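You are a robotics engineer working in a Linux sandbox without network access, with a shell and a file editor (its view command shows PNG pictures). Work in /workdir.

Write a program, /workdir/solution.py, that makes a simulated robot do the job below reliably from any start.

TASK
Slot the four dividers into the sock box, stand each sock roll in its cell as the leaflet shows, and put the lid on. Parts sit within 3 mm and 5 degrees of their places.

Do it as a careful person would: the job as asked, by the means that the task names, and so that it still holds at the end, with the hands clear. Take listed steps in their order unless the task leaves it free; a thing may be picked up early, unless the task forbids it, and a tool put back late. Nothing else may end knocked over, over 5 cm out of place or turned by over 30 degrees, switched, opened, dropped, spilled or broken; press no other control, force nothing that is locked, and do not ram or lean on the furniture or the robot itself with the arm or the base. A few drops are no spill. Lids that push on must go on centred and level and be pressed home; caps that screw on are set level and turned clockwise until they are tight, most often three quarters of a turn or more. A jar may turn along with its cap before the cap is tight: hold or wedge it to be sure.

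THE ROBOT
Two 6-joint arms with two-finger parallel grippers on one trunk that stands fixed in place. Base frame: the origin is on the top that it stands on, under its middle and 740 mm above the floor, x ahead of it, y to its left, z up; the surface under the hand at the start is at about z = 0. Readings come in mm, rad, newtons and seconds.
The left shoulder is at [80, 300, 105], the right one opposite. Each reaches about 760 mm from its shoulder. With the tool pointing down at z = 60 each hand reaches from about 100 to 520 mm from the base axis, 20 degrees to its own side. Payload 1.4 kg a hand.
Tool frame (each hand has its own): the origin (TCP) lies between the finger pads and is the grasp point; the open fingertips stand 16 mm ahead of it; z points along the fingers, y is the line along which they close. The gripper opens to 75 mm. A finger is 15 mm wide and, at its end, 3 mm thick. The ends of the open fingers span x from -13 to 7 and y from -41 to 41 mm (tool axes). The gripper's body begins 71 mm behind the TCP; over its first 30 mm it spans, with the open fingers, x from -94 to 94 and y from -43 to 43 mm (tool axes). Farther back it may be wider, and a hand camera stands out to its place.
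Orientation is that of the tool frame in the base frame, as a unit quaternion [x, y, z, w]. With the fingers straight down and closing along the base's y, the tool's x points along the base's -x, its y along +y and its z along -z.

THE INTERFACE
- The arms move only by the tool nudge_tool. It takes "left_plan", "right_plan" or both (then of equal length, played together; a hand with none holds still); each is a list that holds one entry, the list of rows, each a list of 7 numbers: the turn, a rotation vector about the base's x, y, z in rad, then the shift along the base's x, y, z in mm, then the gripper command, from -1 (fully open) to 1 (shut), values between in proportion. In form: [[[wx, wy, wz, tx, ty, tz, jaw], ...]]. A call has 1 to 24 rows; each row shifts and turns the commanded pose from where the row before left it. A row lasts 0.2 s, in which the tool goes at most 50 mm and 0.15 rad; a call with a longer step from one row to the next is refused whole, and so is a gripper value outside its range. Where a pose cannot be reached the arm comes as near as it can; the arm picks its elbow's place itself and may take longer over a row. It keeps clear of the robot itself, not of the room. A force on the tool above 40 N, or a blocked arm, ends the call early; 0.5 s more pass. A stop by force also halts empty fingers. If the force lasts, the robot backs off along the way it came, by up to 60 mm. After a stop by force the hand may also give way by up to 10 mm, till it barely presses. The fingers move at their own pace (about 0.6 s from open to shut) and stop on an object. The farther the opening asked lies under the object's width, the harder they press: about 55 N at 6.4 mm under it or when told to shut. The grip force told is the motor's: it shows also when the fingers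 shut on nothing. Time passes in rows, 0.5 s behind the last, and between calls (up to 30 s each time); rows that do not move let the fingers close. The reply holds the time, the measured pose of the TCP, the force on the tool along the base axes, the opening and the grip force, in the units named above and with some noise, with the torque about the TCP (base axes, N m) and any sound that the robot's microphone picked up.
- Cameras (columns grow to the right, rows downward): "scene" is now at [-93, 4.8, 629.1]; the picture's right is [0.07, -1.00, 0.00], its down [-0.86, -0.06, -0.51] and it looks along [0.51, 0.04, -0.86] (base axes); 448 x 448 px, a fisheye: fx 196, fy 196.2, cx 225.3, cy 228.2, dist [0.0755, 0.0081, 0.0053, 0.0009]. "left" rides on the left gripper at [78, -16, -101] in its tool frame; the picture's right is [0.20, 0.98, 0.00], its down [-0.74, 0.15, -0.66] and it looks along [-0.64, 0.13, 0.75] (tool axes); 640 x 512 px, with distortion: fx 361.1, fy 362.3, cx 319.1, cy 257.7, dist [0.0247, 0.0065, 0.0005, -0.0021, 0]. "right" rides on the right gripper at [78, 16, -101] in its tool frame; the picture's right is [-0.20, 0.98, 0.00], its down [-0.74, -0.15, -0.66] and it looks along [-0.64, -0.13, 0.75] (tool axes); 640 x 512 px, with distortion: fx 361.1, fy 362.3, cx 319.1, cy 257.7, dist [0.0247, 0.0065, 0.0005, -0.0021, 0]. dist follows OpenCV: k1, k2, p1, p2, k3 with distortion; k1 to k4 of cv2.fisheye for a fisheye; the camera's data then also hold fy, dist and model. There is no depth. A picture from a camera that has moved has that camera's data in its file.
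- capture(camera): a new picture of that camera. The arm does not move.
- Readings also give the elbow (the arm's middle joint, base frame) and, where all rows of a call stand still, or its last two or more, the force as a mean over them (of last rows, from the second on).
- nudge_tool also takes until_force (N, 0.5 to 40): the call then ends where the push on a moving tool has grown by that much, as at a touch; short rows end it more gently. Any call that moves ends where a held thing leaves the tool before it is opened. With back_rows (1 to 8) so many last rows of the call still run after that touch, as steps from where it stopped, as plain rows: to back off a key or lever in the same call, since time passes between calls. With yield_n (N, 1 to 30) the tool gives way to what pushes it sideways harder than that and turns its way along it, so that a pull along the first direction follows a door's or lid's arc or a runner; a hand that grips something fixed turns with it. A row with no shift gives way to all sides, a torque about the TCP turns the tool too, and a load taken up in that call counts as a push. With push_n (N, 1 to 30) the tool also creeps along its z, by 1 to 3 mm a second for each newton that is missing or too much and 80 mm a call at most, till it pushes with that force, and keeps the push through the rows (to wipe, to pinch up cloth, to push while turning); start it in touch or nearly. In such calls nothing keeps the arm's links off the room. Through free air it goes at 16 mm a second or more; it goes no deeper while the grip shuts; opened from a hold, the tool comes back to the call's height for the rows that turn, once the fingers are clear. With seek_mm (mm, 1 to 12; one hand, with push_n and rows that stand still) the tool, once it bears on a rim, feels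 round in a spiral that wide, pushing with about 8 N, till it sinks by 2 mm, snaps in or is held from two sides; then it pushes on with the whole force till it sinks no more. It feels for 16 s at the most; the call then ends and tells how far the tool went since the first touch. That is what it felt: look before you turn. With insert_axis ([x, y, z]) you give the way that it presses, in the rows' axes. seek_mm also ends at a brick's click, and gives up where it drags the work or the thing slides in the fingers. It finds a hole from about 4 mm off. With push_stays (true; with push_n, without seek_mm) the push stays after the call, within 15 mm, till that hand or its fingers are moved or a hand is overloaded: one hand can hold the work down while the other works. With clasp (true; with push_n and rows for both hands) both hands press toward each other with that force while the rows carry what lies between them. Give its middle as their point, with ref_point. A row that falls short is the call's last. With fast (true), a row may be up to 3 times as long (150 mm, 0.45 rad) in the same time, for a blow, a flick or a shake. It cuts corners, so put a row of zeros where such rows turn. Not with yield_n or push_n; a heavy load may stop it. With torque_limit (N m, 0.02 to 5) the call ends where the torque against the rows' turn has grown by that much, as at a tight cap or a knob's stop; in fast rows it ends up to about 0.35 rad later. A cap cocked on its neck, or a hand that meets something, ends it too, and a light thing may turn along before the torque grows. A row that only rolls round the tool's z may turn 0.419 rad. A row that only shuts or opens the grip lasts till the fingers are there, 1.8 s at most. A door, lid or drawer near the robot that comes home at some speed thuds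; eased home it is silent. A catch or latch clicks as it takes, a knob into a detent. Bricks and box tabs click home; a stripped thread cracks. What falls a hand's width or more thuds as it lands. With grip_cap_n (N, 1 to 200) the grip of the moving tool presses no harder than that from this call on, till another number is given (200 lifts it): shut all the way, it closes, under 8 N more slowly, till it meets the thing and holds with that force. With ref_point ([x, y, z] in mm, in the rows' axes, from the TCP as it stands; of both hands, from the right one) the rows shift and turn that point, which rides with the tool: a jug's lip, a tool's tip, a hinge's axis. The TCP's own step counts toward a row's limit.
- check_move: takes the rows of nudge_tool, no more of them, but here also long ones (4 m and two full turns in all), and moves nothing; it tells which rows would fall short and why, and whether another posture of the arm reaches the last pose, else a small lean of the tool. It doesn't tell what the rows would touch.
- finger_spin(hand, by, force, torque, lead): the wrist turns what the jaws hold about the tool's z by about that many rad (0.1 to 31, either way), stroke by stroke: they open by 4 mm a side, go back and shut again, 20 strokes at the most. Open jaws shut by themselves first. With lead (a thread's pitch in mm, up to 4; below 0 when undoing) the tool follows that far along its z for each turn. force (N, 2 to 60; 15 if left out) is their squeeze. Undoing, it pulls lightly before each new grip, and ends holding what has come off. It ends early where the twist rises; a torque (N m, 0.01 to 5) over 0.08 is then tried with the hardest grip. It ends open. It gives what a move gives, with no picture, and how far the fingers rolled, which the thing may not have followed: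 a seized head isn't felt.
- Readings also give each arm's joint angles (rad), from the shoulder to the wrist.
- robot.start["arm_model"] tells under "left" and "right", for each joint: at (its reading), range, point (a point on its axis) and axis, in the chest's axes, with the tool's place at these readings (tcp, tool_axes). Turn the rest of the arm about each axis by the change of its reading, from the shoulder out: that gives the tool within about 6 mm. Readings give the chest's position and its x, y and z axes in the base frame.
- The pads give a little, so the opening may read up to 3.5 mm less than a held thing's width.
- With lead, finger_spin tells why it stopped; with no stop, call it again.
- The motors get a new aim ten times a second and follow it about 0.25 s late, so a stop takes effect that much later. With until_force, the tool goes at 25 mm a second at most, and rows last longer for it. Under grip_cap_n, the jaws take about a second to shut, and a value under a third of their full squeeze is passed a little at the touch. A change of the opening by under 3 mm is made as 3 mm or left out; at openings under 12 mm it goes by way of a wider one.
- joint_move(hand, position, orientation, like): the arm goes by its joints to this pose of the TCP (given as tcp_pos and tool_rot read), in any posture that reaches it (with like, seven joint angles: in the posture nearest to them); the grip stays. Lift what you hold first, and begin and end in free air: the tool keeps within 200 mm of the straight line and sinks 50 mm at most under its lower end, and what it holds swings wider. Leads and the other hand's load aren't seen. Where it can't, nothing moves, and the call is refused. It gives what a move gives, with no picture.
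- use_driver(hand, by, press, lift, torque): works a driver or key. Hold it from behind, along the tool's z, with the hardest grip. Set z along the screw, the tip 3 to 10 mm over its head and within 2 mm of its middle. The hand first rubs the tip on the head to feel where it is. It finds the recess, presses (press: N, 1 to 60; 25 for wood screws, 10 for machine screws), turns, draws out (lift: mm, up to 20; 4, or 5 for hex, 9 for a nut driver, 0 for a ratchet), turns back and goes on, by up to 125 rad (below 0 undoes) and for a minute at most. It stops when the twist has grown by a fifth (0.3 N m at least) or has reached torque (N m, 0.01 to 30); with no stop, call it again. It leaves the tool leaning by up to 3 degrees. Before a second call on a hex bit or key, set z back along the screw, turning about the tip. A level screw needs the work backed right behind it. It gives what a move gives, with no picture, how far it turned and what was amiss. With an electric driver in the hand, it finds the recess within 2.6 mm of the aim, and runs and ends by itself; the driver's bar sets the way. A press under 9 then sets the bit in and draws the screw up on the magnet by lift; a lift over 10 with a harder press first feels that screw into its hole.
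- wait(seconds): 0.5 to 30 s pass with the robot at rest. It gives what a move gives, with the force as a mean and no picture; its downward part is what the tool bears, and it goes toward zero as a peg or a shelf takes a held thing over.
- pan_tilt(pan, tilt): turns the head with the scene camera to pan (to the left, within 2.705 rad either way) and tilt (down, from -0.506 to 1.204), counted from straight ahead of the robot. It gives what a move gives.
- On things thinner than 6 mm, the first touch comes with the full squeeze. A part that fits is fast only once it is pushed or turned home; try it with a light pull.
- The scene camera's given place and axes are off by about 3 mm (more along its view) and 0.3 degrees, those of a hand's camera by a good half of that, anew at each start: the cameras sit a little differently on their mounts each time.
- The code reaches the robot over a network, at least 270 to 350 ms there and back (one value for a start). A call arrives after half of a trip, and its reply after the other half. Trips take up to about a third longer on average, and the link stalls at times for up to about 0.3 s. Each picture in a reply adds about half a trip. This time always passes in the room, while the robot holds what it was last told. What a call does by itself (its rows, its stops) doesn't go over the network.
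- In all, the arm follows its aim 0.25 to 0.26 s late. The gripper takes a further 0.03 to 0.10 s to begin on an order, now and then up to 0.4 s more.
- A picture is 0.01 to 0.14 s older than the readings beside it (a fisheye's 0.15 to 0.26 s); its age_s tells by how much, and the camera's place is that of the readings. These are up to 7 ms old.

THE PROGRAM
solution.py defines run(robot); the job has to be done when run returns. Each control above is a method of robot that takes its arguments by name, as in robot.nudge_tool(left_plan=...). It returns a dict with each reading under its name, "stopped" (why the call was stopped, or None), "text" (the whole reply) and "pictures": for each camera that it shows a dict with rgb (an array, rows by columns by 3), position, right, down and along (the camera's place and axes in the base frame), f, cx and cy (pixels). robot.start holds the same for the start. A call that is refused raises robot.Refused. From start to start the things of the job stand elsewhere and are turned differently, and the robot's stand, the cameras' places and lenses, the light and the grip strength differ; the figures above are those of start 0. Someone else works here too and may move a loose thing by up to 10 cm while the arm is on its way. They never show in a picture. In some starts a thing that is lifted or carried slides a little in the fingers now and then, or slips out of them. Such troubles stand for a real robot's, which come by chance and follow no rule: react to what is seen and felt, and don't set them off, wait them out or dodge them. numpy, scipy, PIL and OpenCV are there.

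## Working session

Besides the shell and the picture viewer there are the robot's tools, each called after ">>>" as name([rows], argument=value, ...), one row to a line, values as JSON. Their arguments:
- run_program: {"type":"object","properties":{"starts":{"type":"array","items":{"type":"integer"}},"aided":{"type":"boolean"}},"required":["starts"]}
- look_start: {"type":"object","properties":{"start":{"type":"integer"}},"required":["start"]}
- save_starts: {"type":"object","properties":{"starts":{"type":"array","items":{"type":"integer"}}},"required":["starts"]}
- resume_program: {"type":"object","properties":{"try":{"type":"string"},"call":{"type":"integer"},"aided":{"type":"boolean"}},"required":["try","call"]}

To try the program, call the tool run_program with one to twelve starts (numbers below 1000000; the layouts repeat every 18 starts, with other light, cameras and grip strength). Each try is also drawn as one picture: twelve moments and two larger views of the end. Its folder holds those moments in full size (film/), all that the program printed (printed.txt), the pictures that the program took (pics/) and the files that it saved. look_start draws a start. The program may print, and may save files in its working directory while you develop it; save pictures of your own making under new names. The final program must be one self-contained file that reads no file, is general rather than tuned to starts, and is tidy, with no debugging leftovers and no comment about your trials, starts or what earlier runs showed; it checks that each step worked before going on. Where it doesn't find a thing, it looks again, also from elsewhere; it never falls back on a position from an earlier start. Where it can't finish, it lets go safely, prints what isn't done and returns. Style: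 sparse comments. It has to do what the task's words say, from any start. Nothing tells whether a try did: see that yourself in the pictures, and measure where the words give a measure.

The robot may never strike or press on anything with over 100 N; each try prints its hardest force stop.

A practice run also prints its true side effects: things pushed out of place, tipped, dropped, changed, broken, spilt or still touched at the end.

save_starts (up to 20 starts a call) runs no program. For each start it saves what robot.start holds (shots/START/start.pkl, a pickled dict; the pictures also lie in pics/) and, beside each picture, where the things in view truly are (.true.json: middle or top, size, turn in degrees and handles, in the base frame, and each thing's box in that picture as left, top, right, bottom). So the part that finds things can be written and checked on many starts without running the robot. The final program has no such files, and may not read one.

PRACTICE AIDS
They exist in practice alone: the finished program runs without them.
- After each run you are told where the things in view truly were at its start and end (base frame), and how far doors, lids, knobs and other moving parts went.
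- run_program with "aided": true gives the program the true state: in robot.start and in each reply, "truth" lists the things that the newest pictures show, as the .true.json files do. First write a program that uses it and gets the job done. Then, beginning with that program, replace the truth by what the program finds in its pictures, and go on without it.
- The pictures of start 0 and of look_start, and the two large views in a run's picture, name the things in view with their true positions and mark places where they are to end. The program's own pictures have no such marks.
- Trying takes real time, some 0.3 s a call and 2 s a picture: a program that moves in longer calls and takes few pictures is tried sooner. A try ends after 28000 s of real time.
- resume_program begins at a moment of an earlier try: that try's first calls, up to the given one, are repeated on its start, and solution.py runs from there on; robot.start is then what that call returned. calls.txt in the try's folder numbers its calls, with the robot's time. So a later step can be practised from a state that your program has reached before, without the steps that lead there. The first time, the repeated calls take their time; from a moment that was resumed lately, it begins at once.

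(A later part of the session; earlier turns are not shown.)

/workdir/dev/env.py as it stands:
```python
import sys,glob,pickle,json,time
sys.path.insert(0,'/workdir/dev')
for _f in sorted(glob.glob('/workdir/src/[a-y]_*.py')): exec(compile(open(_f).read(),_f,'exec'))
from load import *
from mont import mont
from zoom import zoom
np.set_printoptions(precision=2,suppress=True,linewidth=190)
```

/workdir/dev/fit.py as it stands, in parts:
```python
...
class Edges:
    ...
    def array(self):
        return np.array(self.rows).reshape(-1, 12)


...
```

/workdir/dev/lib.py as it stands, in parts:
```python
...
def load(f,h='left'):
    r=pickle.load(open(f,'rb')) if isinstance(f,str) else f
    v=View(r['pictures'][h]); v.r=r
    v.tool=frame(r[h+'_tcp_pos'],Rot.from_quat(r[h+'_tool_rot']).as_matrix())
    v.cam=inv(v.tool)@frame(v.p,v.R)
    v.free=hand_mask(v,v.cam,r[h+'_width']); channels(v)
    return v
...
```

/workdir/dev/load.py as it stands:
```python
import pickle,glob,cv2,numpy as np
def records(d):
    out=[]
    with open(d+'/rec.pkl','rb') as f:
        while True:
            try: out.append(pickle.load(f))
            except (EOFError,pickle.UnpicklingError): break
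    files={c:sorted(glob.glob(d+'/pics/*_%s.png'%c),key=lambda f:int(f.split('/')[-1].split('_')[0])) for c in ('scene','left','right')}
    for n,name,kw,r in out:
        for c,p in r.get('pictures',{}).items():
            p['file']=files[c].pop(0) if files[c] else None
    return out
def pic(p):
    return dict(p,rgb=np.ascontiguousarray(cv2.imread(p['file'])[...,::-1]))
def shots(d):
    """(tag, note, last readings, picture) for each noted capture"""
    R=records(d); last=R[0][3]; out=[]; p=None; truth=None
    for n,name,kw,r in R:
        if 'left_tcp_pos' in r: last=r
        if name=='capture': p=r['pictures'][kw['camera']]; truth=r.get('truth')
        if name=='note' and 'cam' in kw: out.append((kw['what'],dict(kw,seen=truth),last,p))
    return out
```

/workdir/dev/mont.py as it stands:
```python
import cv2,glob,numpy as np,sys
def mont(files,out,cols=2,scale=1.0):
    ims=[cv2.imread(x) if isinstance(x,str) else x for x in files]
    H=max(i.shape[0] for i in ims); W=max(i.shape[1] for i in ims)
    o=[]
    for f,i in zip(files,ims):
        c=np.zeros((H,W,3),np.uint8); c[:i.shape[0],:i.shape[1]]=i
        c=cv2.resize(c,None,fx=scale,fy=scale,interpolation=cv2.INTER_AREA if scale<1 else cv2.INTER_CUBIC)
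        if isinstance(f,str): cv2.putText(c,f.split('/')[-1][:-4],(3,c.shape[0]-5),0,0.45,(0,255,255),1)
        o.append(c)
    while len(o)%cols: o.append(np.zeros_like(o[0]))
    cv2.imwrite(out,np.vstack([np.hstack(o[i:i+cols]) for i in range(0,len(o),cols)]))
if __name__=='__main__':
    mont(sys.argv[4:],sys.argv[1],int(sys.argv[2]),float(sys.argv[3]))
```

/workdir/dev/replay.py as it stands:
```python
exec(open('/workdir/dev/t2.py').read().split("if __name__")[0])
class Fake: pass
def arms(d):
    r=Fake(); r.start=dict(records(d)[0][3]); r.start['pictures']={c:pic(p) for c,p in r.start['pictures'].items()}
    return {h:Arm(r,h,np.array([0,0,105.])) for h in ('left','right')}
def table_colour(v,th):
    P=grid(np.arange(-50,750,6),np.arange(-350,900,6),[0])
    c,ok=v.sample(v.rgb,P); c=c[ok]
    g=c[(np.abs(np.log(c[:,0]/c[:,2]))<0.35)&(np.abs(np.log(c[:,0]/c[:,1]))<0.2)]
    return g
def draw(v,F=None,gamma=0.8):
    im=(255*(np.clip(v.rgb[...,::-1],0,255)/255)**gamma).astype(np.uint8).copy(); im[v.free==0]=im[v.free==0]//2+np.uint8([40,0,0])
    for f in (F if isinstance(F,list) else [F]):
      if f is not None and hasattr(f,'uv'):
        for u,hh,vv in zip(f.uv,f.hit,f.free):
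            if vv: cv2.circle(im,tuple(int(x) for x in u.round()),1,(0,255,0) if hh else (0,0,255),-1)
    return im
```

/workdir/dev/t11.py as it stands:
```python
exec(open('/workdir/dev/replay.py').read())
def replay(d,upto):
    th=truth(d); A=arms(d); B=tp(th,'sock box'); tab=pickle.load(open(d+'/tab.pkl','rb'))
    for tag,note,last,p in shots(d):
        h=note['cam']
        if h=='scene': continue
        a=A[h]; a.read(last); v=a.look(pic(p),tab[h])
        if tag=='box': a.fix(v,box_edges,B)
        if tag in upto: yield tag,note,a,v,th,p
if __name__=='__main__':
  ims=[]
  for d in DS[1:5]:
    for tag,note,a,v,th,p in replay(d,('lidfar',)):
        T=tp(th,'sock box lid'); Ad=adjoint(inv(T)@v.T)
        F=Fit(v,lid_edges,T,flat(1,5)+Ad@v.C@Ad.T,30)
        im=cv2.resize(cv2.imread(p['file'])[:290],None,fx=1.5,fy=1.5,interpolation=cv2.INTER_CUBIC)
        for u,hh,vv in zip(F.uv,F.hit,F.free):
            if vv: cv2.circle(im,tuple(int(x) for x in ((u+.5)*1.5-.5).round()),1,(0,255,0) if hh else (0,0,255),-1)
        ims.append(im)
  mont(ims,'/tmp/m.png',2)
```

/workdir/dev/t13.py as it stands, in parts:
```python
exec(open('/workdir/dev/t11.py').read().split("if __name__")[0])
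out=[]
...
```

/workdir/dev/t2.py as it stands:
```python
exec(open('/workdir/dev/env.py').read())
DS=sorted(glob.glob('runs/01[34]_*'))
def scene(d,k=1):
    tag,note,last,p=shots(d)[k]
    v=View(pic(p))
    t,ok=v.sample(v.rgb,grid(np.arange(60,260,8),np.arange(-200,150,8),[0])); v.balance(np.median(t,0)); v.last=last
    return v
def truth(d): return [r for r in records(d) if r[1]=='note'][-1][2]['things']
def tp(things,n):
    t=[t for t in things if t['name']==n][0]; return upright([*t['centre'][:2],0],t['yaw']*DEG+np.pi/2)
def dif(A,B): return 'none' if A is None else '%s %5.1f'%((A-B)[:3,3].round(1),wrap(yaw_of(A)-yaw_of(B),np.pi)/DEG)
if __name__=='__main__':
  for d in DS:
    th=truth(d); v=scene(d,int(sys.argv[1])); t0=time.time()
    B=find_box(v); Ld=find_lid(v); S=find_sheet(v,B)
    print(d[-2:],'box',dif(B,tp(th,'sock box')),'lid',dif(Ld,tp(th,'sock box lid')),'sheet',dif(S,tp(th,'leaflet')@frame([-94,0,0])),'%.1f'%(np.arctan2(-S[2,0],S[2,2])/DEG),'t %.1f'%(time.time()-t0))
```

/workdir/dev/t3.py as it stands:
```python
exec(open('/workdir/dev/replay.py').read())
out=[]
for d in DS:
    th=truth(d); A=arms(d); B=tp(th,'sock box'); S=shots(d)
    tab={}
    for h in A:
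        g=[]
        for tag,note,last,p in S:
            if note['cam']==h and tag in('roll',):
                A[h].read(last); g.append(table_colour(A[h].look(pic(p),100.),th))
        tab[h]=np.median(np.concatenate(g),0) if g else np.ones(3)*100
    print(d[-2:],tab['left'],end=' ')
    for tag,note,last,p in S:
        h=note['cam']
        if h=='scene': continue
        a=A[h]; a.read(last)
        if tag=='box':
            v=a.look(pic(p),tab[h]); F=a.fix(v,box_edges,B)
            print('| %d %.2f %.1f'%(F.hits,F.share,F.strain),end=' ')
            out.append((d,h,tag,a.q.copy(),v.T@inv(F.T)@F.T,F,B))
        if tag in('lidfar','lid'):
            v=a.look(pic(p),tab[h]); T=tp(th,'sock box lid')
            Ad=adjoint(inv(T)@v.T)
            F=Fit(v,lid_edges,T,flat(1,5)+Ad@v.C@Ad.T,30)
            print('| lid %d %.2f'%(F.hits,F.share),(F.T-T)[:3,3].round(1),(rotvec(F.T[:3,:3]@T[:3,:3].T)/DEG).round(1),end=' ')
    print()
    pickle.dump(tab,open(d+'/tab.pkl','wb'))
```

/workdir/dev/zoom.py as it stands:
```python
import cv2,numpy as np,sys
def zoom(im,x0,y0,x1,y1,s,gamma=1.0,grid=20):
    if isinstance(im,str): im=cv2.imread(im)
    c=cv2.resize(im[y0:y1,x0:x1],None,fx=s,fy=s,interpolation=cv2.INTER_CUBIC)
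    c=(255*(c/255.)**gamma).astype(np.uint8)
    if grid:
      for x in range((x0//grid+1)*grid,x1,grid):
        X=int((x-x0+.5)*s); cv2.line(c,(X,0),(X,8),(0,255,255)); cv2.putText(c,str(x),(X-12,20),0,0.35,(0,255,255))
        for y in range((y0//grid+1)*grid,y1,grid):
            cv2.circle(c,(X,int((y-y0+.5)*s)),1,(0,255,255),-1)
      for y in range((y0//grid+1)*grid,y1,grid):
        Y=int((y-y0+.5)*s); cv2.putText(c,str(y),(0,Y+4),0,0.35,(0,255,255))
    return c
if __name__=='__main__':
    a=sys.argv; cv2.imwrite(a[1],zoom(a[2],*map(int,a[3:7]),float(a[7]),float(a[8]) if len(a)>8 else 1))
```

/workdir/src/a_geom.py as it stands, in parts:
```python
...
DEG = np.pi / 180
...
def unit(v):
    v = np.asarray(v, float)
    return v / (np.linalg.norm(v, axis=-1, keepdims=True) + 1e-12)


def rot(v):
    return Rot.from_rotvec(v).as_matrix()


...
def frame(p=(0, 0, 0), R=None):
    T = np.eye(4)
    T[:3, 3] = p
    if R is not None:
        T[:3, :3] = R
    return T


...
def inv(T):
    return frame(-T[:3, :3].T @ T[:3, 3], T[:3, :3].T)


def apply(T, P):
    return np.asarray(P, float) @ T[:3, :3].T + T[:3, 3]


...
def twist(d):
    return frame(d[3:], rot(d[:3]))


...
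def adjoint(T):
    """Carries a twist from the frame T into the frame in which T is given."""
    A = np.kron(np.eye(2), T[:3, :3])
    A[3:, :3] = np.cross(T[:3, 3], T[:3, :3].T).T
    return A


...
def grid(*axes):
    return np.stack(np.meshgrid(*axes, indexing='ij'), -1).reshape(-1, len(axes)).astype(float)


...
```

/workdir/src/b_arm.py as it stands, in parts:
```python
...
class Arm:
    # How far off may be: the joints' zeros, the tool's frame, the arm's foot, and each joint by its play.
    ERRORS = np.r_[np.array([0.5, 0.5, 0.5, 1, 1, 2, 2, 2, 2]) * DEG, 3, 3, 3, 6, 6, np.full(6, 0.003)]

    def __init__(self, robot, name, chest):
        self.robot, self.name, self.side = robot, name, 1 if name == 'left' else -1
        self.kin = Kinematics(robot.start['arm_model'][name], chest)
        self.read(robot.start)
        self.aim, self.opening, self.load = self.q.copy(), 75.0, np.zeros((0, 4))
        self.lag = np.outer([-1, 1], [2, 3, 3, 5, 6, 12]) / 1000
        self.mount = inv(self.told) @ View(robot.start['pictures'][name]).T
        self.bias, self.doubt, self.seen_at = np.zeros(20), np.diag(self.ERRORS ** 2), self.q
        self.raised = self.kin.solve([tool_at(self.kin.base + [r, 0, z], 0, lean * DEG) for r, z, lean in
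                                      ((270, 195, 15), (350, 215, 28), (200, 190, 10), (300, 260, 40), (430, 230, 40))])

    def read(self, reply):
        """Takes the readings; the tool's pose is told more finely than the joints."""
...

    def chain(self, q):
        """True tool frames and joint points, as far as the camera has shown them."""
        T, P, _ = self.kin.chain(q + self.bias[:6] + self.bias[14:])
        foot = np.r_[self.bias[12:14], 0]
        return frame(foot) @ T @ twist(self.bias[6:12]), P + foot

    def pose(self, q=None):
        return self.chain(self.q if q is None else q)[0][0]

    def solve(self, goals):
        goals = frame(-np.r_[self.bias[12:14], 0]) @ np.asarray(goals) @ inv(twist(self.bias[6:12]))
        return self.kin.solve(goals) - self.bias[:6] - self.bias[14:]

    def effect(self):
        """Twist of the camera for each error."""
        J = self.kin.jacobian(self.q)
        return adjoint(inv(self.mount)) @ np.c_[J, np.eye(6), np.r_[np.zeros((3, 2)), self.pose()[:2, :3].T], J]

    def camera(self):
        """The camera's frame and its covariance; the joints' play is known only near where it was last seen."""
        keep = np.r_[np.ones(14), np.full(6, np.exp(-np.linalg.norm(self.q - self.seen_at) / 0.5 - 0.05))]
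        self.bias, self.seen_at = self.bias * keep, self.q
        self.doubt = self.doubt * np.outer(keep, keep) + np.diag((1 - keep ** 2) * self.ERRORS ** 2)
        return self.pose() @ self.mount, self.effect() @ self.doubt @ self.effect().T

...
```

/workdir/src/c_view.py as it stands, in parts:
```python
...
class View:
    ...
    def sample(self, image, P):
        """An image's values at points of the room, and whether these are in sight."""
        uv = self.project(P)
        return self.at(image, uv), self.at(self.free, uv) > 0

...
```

```bash
cd /workdir && sed -i 's/^for rand,mean in .*/for rand,mean in ((R0+["tilt"],["t1","tilt"]),(R0+["fz","t1"],["t1","tilt","foot","fz"]),(R0,["t1","tilt","t2","t3","t4"]),(R0,["t1","tilt","z0","z1","z2","z3","z4","z5","ms"]),(R0+["mr","len1"],["t1","tilt","g0","g1","g2","g3","g4","g5"])):/' dev/t14c.py && OMP_NUM_THREADS=1 python3 dev/t14c.py; python3 dev/t2.py 1; python3 - <<'E'
exec(open('/workdir/dev/t2.py').read().split("if __name__")[0])
for d in DS[:4]:
  R=records(d); print([ (r[3]['chest axes'],r[3]['chest position']) for r in R if 'chest axes' in r[3]][::25])
E
```

```text
nll -888.9
 stds {'z0': 0.48, 'z1': 0.01, 'z2': 0.48, 'z3': 2.03, 'z4': 1.62, 'z5': 2.19, 'ms': 1.64, 'foot': 7.02, 'tilt': 0.11, 'pz0': 0.12, 'pz1': 0.12, 'pz2': 0.01, 'pz3': 0.15, 'pz4': 0.2, 'C': 1.28}
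 mean ['t1', 'tilt'] [ 0.19 -0.02 -0.91] +- [0.01 0.05 0.05]
nll -894.3
 stds {'z0': 0.47, 'z1': 0.01, 'z2': 0.45, 'z3': 2.08, 'z4': 1.6, 'z5': 2.17, 'ms': 1.59, 'foot': 6.67, 'fz': 0.48, 't1': 0.02, 'pz0': 0.11, 'pz1': 0.12, 'pz2': 0.01, 'pz3': 0.15, 'pz4': 0.21, 'C': 1.3}
 mean ['t1', 'tilt', 'foot', 'fz'] [ 0.2  -0.01 -0.95  3.66 -0.64 -1.5 ] +- [0.01 0.04 0.04 1.6  1.6  0.52]
nll -894.0
 stds {'z0': 0.48, 'z1': 0.01, 'z2': 0.39, 'z3': 2.06, 'z4': 1.61, 'z5': 2.18, 'ms': 1.65, 'foot': 7.05, 'pz0': 0.12, 'pz1': 0.13, 'pz2': 0.01, 'pz3': 0.15, 'pz4': 0.19, 'C': 1.28}
 mean ['t1', 'tilt', 't2', 't3', 't4'] [ 0.18 -0.05 -0.94  0.13  0.02 -0.55] +- [0.01 0.05 0.04 0.05 0.15 0.19]
nll -894.3
 stds {'z0': 0.45, 'z1': 0.01, 'z2': 0.43, 'z3': 2.01, 'z4': 1.53, 'z5': 2.06, 'ms': 1.58, 'foot': 7.04, 'pz0': 0.12, 'pz1': 0.13, 'pz2': 0.01, 'pz3': 0.15, 'pz4': 0.21, 'C': 1.29}
 mean ['t1', 'tilt', 'z0', 'z1', 'z2', 'z3', 'z4', 'z5', 'ms'] [ 0.18 -0.04 -0.94  0.18  0.07  0.05  0.48  0.51  0.76  0.4   0.59  1.02] +- [0.02 0.05 0.05 0.11 0.11 0.23 0.5  0.36 0.49 0.44 0.4  0.79]
nll -909.7
 stds {'z0': 0.43, 'z1': 0.01, 'z2': 0.56, 'z3': 1.95, 'z4': 1.62, 'z5': 2.17, 'ms': 1.54, 'foot': 7.35, 'mr': 0.06, 'len1': 1.24, 'pz0': 0.1, 'pz1': 0.13, 'pz2': 0.01, 'pz3': 0.14, 'pz4': 0.16, 'C': 1.2}
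 mean ['t1', 'tilt', 'g0', 'g1', 'g2', 'g3', 'g4', 'g5'] [ 0.24 -0.1  -1.09 -0.15 -0.06  0.17 -0.01 -0.6   0.01] +- [0.02 0.06 0.05 0.05 0.08 0.11 0.18 0.13 0.02]
18 box [0.6 4.2 0. ]   0.3 lid [1.3 6.9 0. ]   0.5 sheet [3.9 3.  0.1]   0.5 26.0 t 2.2
19 box [3.4 4.  0. ]   0.1 lid [5.1 6.3 0. ]   0.2 sheet [4.5 4.8 0.2]  -0.5 26.7 t 2.1
20 box [4.6 4.9 0. ]  -0.4 lid [ 7.8 10.   0. ]   0.2 sheet [6.2 2.5 0.1]  -0.4 26.3 t 2.0
21 box [-1.   4.5  0. ]   0.2 lid [-0.7  0.4  0. ]   0.1 sheet [2.4 5.  0.8]  -1.3 27.1 t 1.9
22 box [-3.6  4.1  0. ]   0.7 lid [-3.9  2.4  0. ]  -0.6 sheet [-5.9  3.4  0.3]   0.2 28.8 t 2.0
23 box [6.7 4.1 0. ]  -0.1 lid [10.   6.6  0. ]  -0.6 sheet [11.2  1.1  0.4]   0.7 26.5 t 2.0
24 box [3.3 5.4 0. ]   0.2 lid [ 5.2 10.8  0. ]   0.6 sheet [5.6 3.8 0.2]   0.0 26.0 t 2.0
25 box [3.5 1.3 0. ]   0.1 lid [1.6 1.1 0. ]   0.1 sheet [3.7 1.3 0.2]   0.3 27.9 t 1.9
26 box [5.5 4.2 0. ]   0.1 lid [ 8.4 10.7  0. ]   0.3 sheet [21.5 -2.6  0.3]   2.4 24.2 t 1.9
27 box [9.5 4.4 0. ]  -0.5 lid [16.8 13.1  0. ]  -1.5 sheet [16.5 -0.9  0.1]  -0.4 23.7 t 1.8
28 box [3.5 4.1 0. ]   0.0 lid [3.8 5.1 0. ]   0.3 sheet [3.4 3.3 0.2]  -0.0 27.6 t 2.0
29 box [-3.1  7.   0. ]   0.3 lid [-2.7  8.   0. ]   0.1 sheet [-1.9  4.4  0.2]   0.5 26.9 t 2.0
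30 box [5.  2.4 0. ]   0.2 lid [7.2 7.8 0. ]   0.9 sheet [8.5 0.4 0.2]   0.4 25.3 t 2.0
31 box [-2.3 -2.3  0. ]  -0.2 lid [-3.3 -3.2  0. ]  -0.1 sheet [ 9.9 -4.8  0.4]  -0.0 25.5 t 2.0
32 box [4.  6.2 0. ]   0.0 lid [7.9 9.5 0. ]  -0.6 sheet [6.3 3.1 0.2]  -0.5 26.0 t 2.0
33 box [-3.4 -2.4  0. ]  -0.2 lid [-1.6 -3.9  0. ]  -0.2 sheet [-2.4 -2.5  0.4]  -0.3 28.9 t 2.0
34 box [ 5.8 -0.9  0. ]   0.2 lid [ 8.6 -0.4  0. ]  -0.4 sheet [ 7.  -8.5  0.4]   2.4 28.7 t 2.0
35 box [1.7 6.9 0. ]   0.0 lid [ 3.  10.5  0. ]  -0.6 sheet [4.2 3.4 0.1]  -0.4 25.7 t 2.0
[([[1.0, 0.0, 0.0], [0.0, 1.0, 0.0], [0.0, 0.0, 1.0]], [-0.1, -0.0, 105.1]), ([[1.0, 0.0, 0.0], [0.0, 1.0, 0.0], [0.0, 0.0, 1.0]], [-0.1, -0.0, 105.1])]
[([[1.0, 0.0, 0.0], [0.0, 1.0, 0.0], [0.0, 0.0, 1.0]], [-0.1, -0.1, 105.1]), ([[1.0, 0.0, 0.0], [0.0, 1.0, 0.0], [0.0, 0.0, 1.0]], [-0.1, -0.1, 105.1])]
[([[1.0, 0.0, 0.0], [0.0, 1.0, 0.0], [0.0, 0.0, 1.0]], [0.1, -0.0, 105.0]), ([[1.0, 0.0, 0.0], [0.0, 1.0, 0.0], [0.0, 0.0, 1.0]], [0.1, -0.0, 105.0])]
[([[1.0, 0.0, 0.0], [0.0, 1.0, 0.0], [0.0, 0.0, 1.0]], [0.0, -0.1, 105.2]), ([[1.0, 0.0, 0.0], [0.0, 1.0, 0.0], [0.0, 0.0, 1.0]], [0.0, -0.1, 105.2])]
```

```bash
cd /workdir && python3 - <<'E'
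s=open('src/b_arm.py').read()
s=s.replace('''    # How far off may be: the joints' zeros, the tool's frame, the arm's foot, and each joint by its play.
    ERRORS = np.r_[np.array([0.5, 0.5, 0.5, 1, 1, 2, 2, 2, 2]) * DEG, 3, 3, 3, 6, 6, np.full(6, 0.003)]
''','''    # How far off may be: the joints' zeros, the tool's frame, the arm's foot, and each joint by its play.
    ERRORS = np.r_[np.array([0.5, 0.2, 0.5, 2, 2, 2, 0.3, 0.3, 0.3]) * DEG, 2, 2, 2, np.array([0.3, 1, 0.1]) * DEG, 7, 7, 2,
                   np.array([0.13, 0.13, 0.08, 0.16, 0.2, 0.1]) * DEG]
    SAG = 0.0019 * DEG  # of the shoulder, for each mm that the wrist stands out
''')
s=s.replace("np.zeros(20), np.diag","np.zeros(24), np.diag")
old=s[s.index("    def chain(self, q):"):s.index("    def pose(self, q=None)")]
s=s.replace(old,'''    def offset(self, q):
        wrist = self.kin.chain(np.nan_to_num(q))[1][:, 5] - self.kin.base
        return self.bias[:6] + self.bias[18:] + np.outer(self.SAG * np.hypot(wrist[:, 0], wrist[:, 1]), np.eye(6)[1])

    def foot(self):
        return frame(self.kin.base) @ twist(self.bias[12:18]) @ frame(-self.kin.base)

    def chain(self, q):
        """True tool frames and joint points, as far as the camera has shown them."""
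        T, P, _ = self.kin.chain(q + self.offset(q))
        return self.foot() @ T @ twist(self.bias[6:12]), apply(self.foot(), P)

''')
old=s[s.index("    def solve(self, goals):"):s.index("    def effect(self)")]
s=s.replace(old,'''    def solve(self, goals):
        q = self.kin.solve(inv(self.foot()) @ np.asarray(goals) @ inv(twist(self.bias[6:12])))
        return q - self.offset(q - self.offset(q))

''')
s=s.replace("np.r_[np.zeros((3, 2)), self.pose()[:2, :3].T], J]","adjoint(inv(self.pose()) @ frame(self.kin.base)), J]")
s=s.replace("keep = np.r_[np.ones(14),","keep = np.r_[np.ones(18),")
open('src/b_arm.py','w').write(s)
E
python3 dev/t3.py 2>&1 | cut -c1-220
```

```text
18 [126.58 131.79 126.52] | 255 1.00 1.5 | 255 1.00 0.8 | 184 0.87 0.2 | lid 305 1.00 [-1.6  3.4  0.5] [0.3 0.1 0.3] | lid 207 0.97 [-0.9  3.  -0.1] [ 0.4  0.1 -0.1] | 281 0.88 11.3 
19 [116.3 114.6 111.9] | 280 0.97 1.5 | 252 0.91 3.4 | 197 0.98 2.9 | lid 272 0.99 [0.2 1.  2.1] [ 0.3 -0.2  0.1] | lid 201 0.91 [-2.6  2.   1.4] [0.  0.  0.4] | 304 0.93 3.1 
20 [103.53 114.47 121.29] | 219 0.90 1.9 | 266 0.98 3.5 | 181 0.86 1.6 | lid 277 0.98 [-1.7  3.4 -0.3] [0.4 0.2 0.1] | lid 204 1.00 [-2.6  4.1 -1.8] [0.1 0.3 0.2] | 318 0.92 1.6 
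21 [126.84 120.36 110.2 ] | 218 0.84 1.8 | 249 0.93 1.9 | 171 0.95 3.3 | lid 273 0.96 [-1.2  1.6  1.9] [0.7 0.  0.1] | lid 208 1.00 [-2.7  4.   0.9] [0.6 0.1 0.4] | 303 0.90 0.4 
22 [111.37 115.46 113.88] | 213 0.84 3.0 | 248 0.97 0.7 | 179 0.87 0.9 | lid 281 1.00 [-2.   1.3 -3.1] [-0.   0.4 -0.1] | lid 186 0.99 [-2.1  0.3 -3.2] [ 0.   0.4 -0. ] | 327 0.92 8.9 
23 [102.2   96.12  91.57] | 234 0.92 5.2 | 239 0.91 0.5 | 174 0.98 2.7 | lid 282 1.00 [-3.3  6.8  2.7] [ 0.4 -0.2 -0.5] | lid 188 0.96 [-5.1  8.2  2.2] [ 0.4 -0.2 -0.4] | 318 0.93 9.4 
24 [111.51 117.01 115.28] | 211 0.86 1.1 | 270 0.99 2.0 | 180 0.85 2.4 | lid 297 1.00 [-2.2  3.9 -0.7] [0.6 0.4 0.1] | lid 205 1.00 [-3.3  5.1 -1.6] [0.5 0.3 0.2] | 318 0.91 8.1 
25 [133.61 139.44 139.49] | 216 0.87 2.0 | 246 0.99 0.9 | 184 0.84 1.3 | lid 305 0.99 [-3.7  2.5 -0.7] [ 0.2  0.3 -0.3] | lid 175 0.96 [-4.3  4.1 -0.9] [ 0.   0.2 -0.3] | 288 0.91 4.9 
26 [96.89 96.71 97.61] | 234 0.92 5.2 | 242 0.88 1.7 | 163 0.94 6.6 | lid 301 0.98 [-1.2  3.7 -1.6] [ 0.4  0.3 -0.1] | lid 192 0.98 [ 0.1  3.8 -2. ] [ 0.2  0.1 -0.1] | 323 0.93 3.6 
27 [128.29 124.15 119.33] | 195 0.89 9.3 | 235 0.90 4.0 | 199 0.87 7.1 | lid 283 1.00 [-2.9  5.4 -0.1] [ 0.6  0.2 -0.1] | lid 194 0.93 [-4.6  5.5 -1.2] [ 0.2  0.2 -0.1] | 327 0.93 1.6 
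28 [ 95.26  99.19 101.41] | 247 0.96 5.8 | 223 1.00 1.2 | 184 0.86 0.7 | lid 301 1.00 [0.4 0.9 0.5] [0.  0.  0.2] | lid 174 0.98 [-0.7 -7.1  4.7] [-0.4 -0.4 -0.6] | 317 0.91 2.3 
29 [115.68 117.52 115.92] | 244 0.93 1.4 | 244 0.98 2.8 | 181 0.93 0.4 | lid 278 1.00 [-1.2 -0.   0.2] [ 0.2  0.2 -0.1] | lid 201 0.97 [-1.8 -0.7 -0.2] [-0.   0.3 -0.1] | 301 0.90 9.3 
30 [91.02 92.38 92.85] | 225 0.88 2.1 | 240 0.91 0.6 | 160 0.91 3.3 | lid 285 1.00 [-1.3  4.4 -2.3] [0.5 0.3 0.3] | lid 204 0.99 [ 3.9  0.1 -1.1] [ 0.3  0.  -0.1] | 297 0.91 6.4 
31 [118.22 119.03 120.66] | 240 0.94 4.4 | 223 1.00 1.8 | 202 0.92 0.5 | lid 239 1.00 [-0.4  0.8 -0.6] [-0.   0.2  0.1] | lid 187 1.00 [-4.8 -1.5  6.2] [ 0.1 -0.5 -0.2] | 289 0.88 8.1 
32 [114.9  116.1  115.23] | 241 0.91 7.7 | 224 0.99 2.8 | 179 0.89 1.6 | lid 247 1.00 [ 2.8 -1.   1. ] [-0.3 -0.2 -0.5] | lid 174 0.98 [ 0.7 -2.4  3.7] [-0.4 -0.4 -0.7] | 313 0.91 2.4 
33 [112.08 111.96 112.47] | 284 0.97 2.1 | 253 0.93 2.7 | 202 0.98 1.9 | lid 273 0.99 [1.3 0.6 1. ] [ 0.1 -0.1 -0.1] | lid 198 0.98 [-0.7  1.9 -0.2] [0.  0.1 0.2] | 212 0.67 11.2 
34 [140.86 139.07 137.63] | 242 0.93 1.3 | 222 0.86 3.2 | 242 0.92 5.8 | lid 313 1.00 [-1.2  0.1 -3.1] [ 0.   0.4 -0.1] | 217 0.84 5.7 
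35 [102.48 108.44 111.3 ] | 216 0.93 7.4 | 264 0.97 2.5 | 182 0.82 2.3 | lid 284 0.99 [-4.8  6.  -0.9] [ 0.4  0.4 -0.2] | lid 226 1.00 [-5.   7.4 -1.9] [ 0.4  0.3 -0.1] | 304 0.92 1.2 
```

```bash
cd /workdir && cat > dev/t15.py <<'E'
exec(open('/workdir/dev/t11.py').read().split("if __name__")[0])
ims=[]; patches=[]
for d in DS[:8]:
    for tag,note,a,v,th,p in replay(d,('roll',)):
        t=note['truth']; c=np.array(t['centre'])
        P=grid(np.arange(-40,40,.5),np.arange(-40,40,.5),[0]).reshape(160,160,3)@rot(Z*t['yaw']*DEG).T+[c[0],c[1],64]
        im,ok=v.sample(v.rgb,P); im=im/np.percentile(im[40:120,40:120],99)*230
        ims.append(np.clip(im[...,::-1],0,255).astype(np.uint8))
mont(ims[:72],'/tmp/m.png',12)
E
python3 dev/t15.py; ls runs/008_start1 runs/008_start1/pics runs/007_start1/pics
```

```text
runs/007_start1/pics:
000_left.json
000_left.png
000_right.json
000_right.png
000_scene.json
000_scene.png
011_left.json
011_left.png
013_left.json
013_left.png
016_left.json
016_left.png
019_left.json
019_left.png
025_left.json
025_left.png
026_scene.json
026_scene.png
027_right.json
027_right.png
030_left.json
030_left.png

runs/008_start1:
calls.txt
film
film.png
log.pkl
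pics
printed.txt
snap000_left.pkl
snap001_left.pkl
snap002_left.pkl
snap003_left.pkl
snap004_left.pkl
snap005_left.pkl
snap006_left.pkl
snap007_left.pkl
snap008_left.pkl
snap009_left.pkl
snap010_left.pkl
snap011_left.pkl
snap012_left.pkl
snap013_left.pkl
snap014_right.pkl
snap015_left.pkl
snap016_right.pkl
snap017_left.pkl
snap018_right.pkl
snap019_right.pkl
solution.py

runs/008_start1/pics:
000_left.json
000_left.png
000_right.json
000_right.png
000_scene.json
000_scene.png
005_left.json
005_left.png
008_left.json
008_left.png
012_left.json
012_left.png
020_left.json
020_left.png
024_left.json
024_left.png
029_left.json
029_left.png
031_left.json
031_left.png
033_left.json
033_left.png
038_left.json
038_left.png
042_left.json
042_left.png
045_left.json
045_left.png
047_left.json
047_left.png
051_left.json
051_left.png
056_left.json
056_left.png
061_right.json
061_right.png
065_left.json
065_left.png
066_right.json
066_right.png
069_left.json
069_left.png
070_right.json
070_right.png
074_right.json
074_right.png
```

View /tmp/m.png

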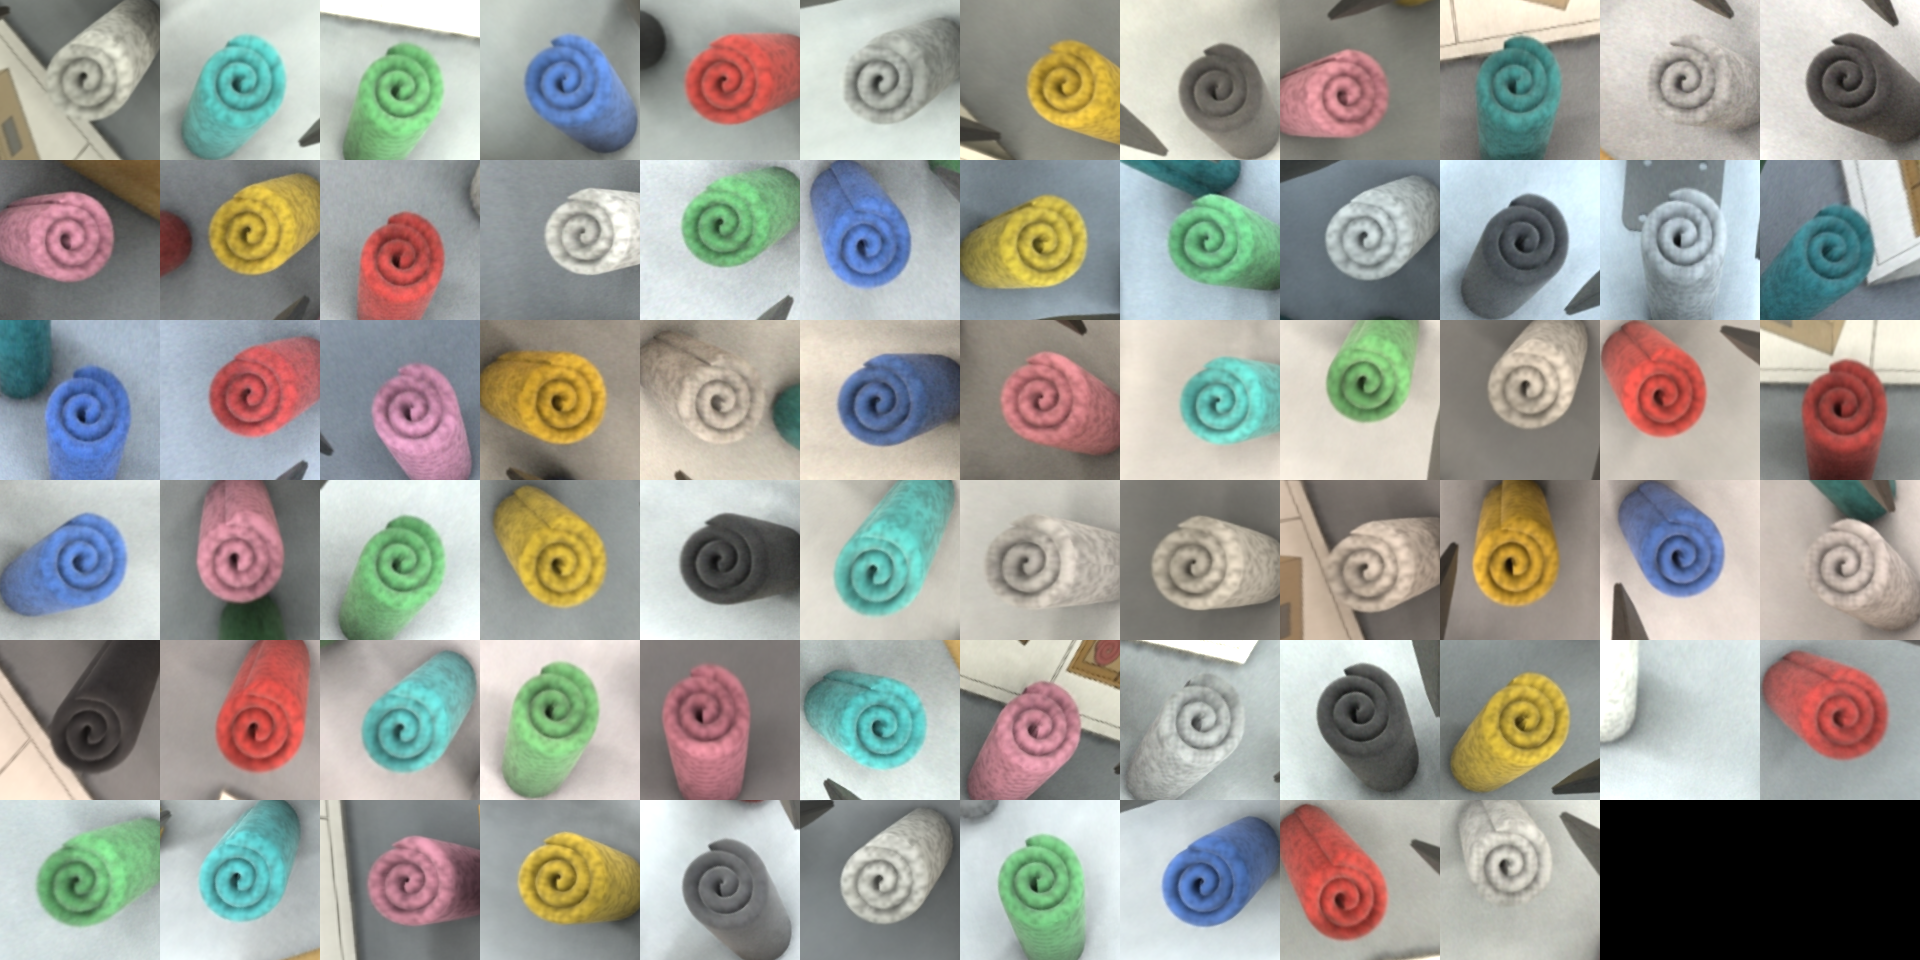

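```bash
cd /workdir && python3 dev/mont.py /tmp/m.png 4 0.75 runs/008_start1/pics/0{20,24,29,31,33,38,56,65,69}_left.png runs/007_start1/pics/0{19,25,30}_left.png
```

```text
(no output)
```

View /tmp/m.png

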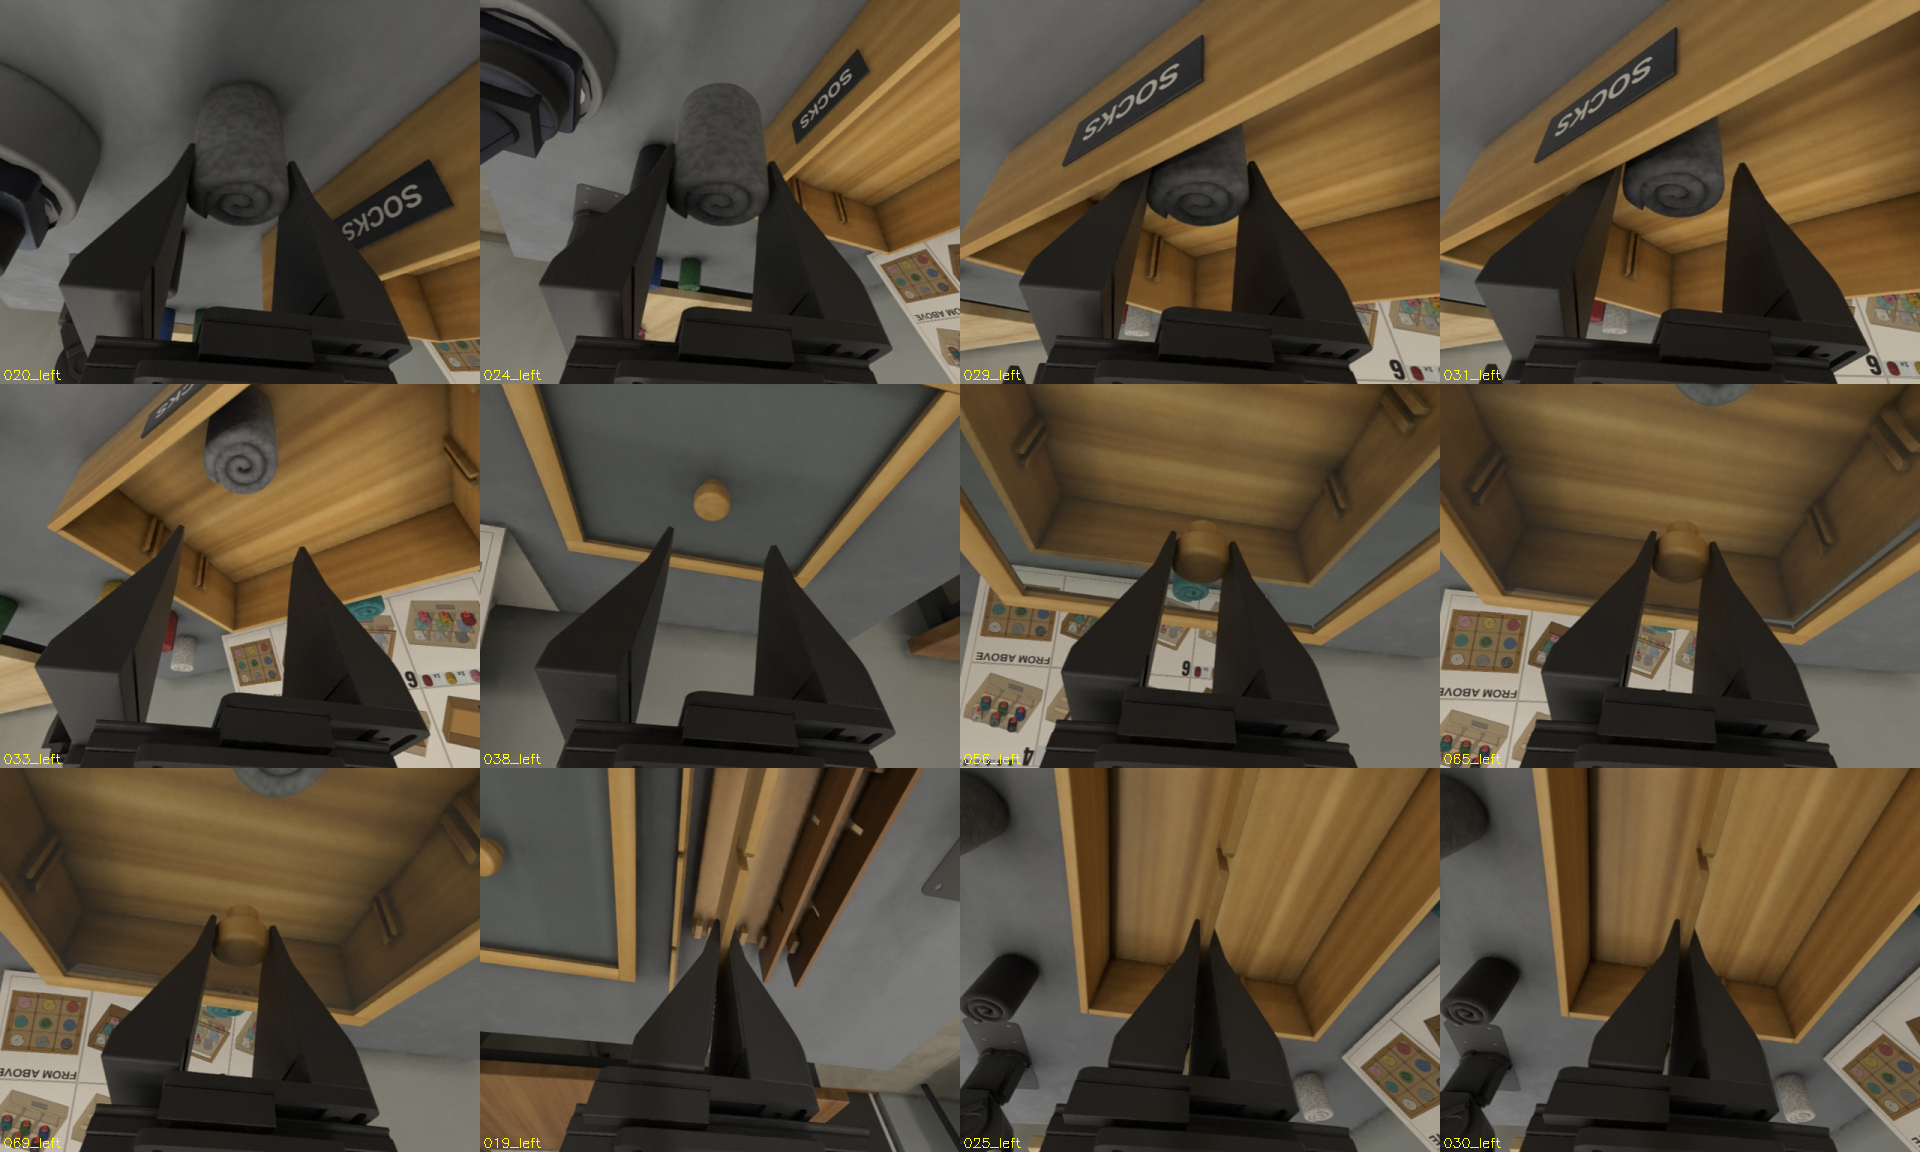

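```bash
cd /workdir && cat > dev/t16.py <<'E'
exec(open('/workdir/dev/t11.py').read().split("if __name__")[0])
pat=[]
for d in DS:
    for tag,note,a,v,th,p in replay(d,('roll',)):
        t=note['truth']; c=np.array(t['centre'])
        R=rot(Z*t['yaw']*DEG)
        P=grid(np.arange(-45,45.1,.5),np.arange(-45,45.1,.5),[0]).reshape(181,181,3)@R.T+[c[0],c[1],64]
        im,ok=v.sample(v.tone,P)
        pat.append((d,t['name'],a.name,im,(v.T[:3,3]-[c[0],c[1],64])@R,t['yaw']))
pickle.dump(pat,open('dev/patches.pkl','wb'))
E
python3 dev/t16.py; cat > dev/t17.py <<'E'
exec(open('/workdir/dev/env.py').read())
pat=pickle.load(open('dev/patches.pkl','rb'))
g=np.arange(-20,20.1,.5); x,y=np.meshgrid(g,g,indexing='ij'); r=np.hypot(x,y); th=np.arctan2(y,x)
def resp(im,p,s):
    w=np.clip((19-r)/3,0,1)*np.clip(r/3,0,1)
    K=w*np.exp(1j*(2*np.pi*r/p+s*th)); return fftconvolve(im,K[::-1,::-1],'same')/w.sum()
for s in (1,-1):
  for p in (6,7,7.5,8,8.5,9):
    print(s,p,np.mean([np.abs(resp(q[3][...,0],p,s))[66:115,66:115].max() for q in pat[:30]]).round(4))
E
python3 dev/t17.py
```

```text
1 6 0.0342
1 7 0.0497
1 7.5 0.0566
1 8 0.0631
1 8.5 0.0678
1 9 0.0711
-1 6 0.0402
-1 7 0.0723
-1 7.5 0.0841
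-1 8 0.0915
-1 8.5 0.095
-1 9 0.0953
```

```bash
cd /workdir && cat >> dev/t17.py <<'E'
al=[];off=[]
for d,n,h,im,eye,yaw in pat:
    a=np.abs(resp(im[...,0],8.7,-1))[60:121,60:121]; i,j=np.unravel_index(a.argmax(),a.shape)
    if a.max()<0.04: print('weak',d,n,a.max()); continue
    i+=60;j+=60; c=im[i-58:i+59,j-58:j+59,0]; al.append(c-c[40:77,40:77].mean()); off.append([(i-90)/2,(j-90)/2,*eye,yaw])
off=np.array(off); m=np.mean(al,0); print(len(off),off[:,:2].mean(0),off[:,:2].std(0))
u=unit(off[:,2:4]); print('toward eye',(off[:,:2]*u).sum(1).mean(), 'tan',np.mean(np.hypot(off[:,2],off[:,3])/off[:,4]))
np.save('dev/spiral.npy',m)
im=np.clip(150+m*250,0,255).astype(np.uint8); big=cv2.resize(im,None,fx=6,fy=6,interpolation=cv2.INTER_CUBIC)
A,Rr=np.meshgrid(np.arange(720)*np.pi/360,np.arange(702)/25)
pol=map_coordinates(im.astype(float),[58+2*Rr*np.cos(A),58+2*Rr*np.sin(A)],order=3).clip(0,255).astype(np.uint8)
for k in range(0,700,125): pol[k,::4]=255
cv2.imwrite('/tmp/m.png',np.hstack([big,pol]))
E
sed -i 's/^for s in (1,-1):/for s in ():/' dev/t17.py; python3 dev/t17.py
```

```text
weak runs/013_start24 white sock roll 0.02056401892492196
155 [0.54 0.44] [3.76 3.8 ]
toward eye 1.3406436096044367 tan 0.7597581059859908
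```

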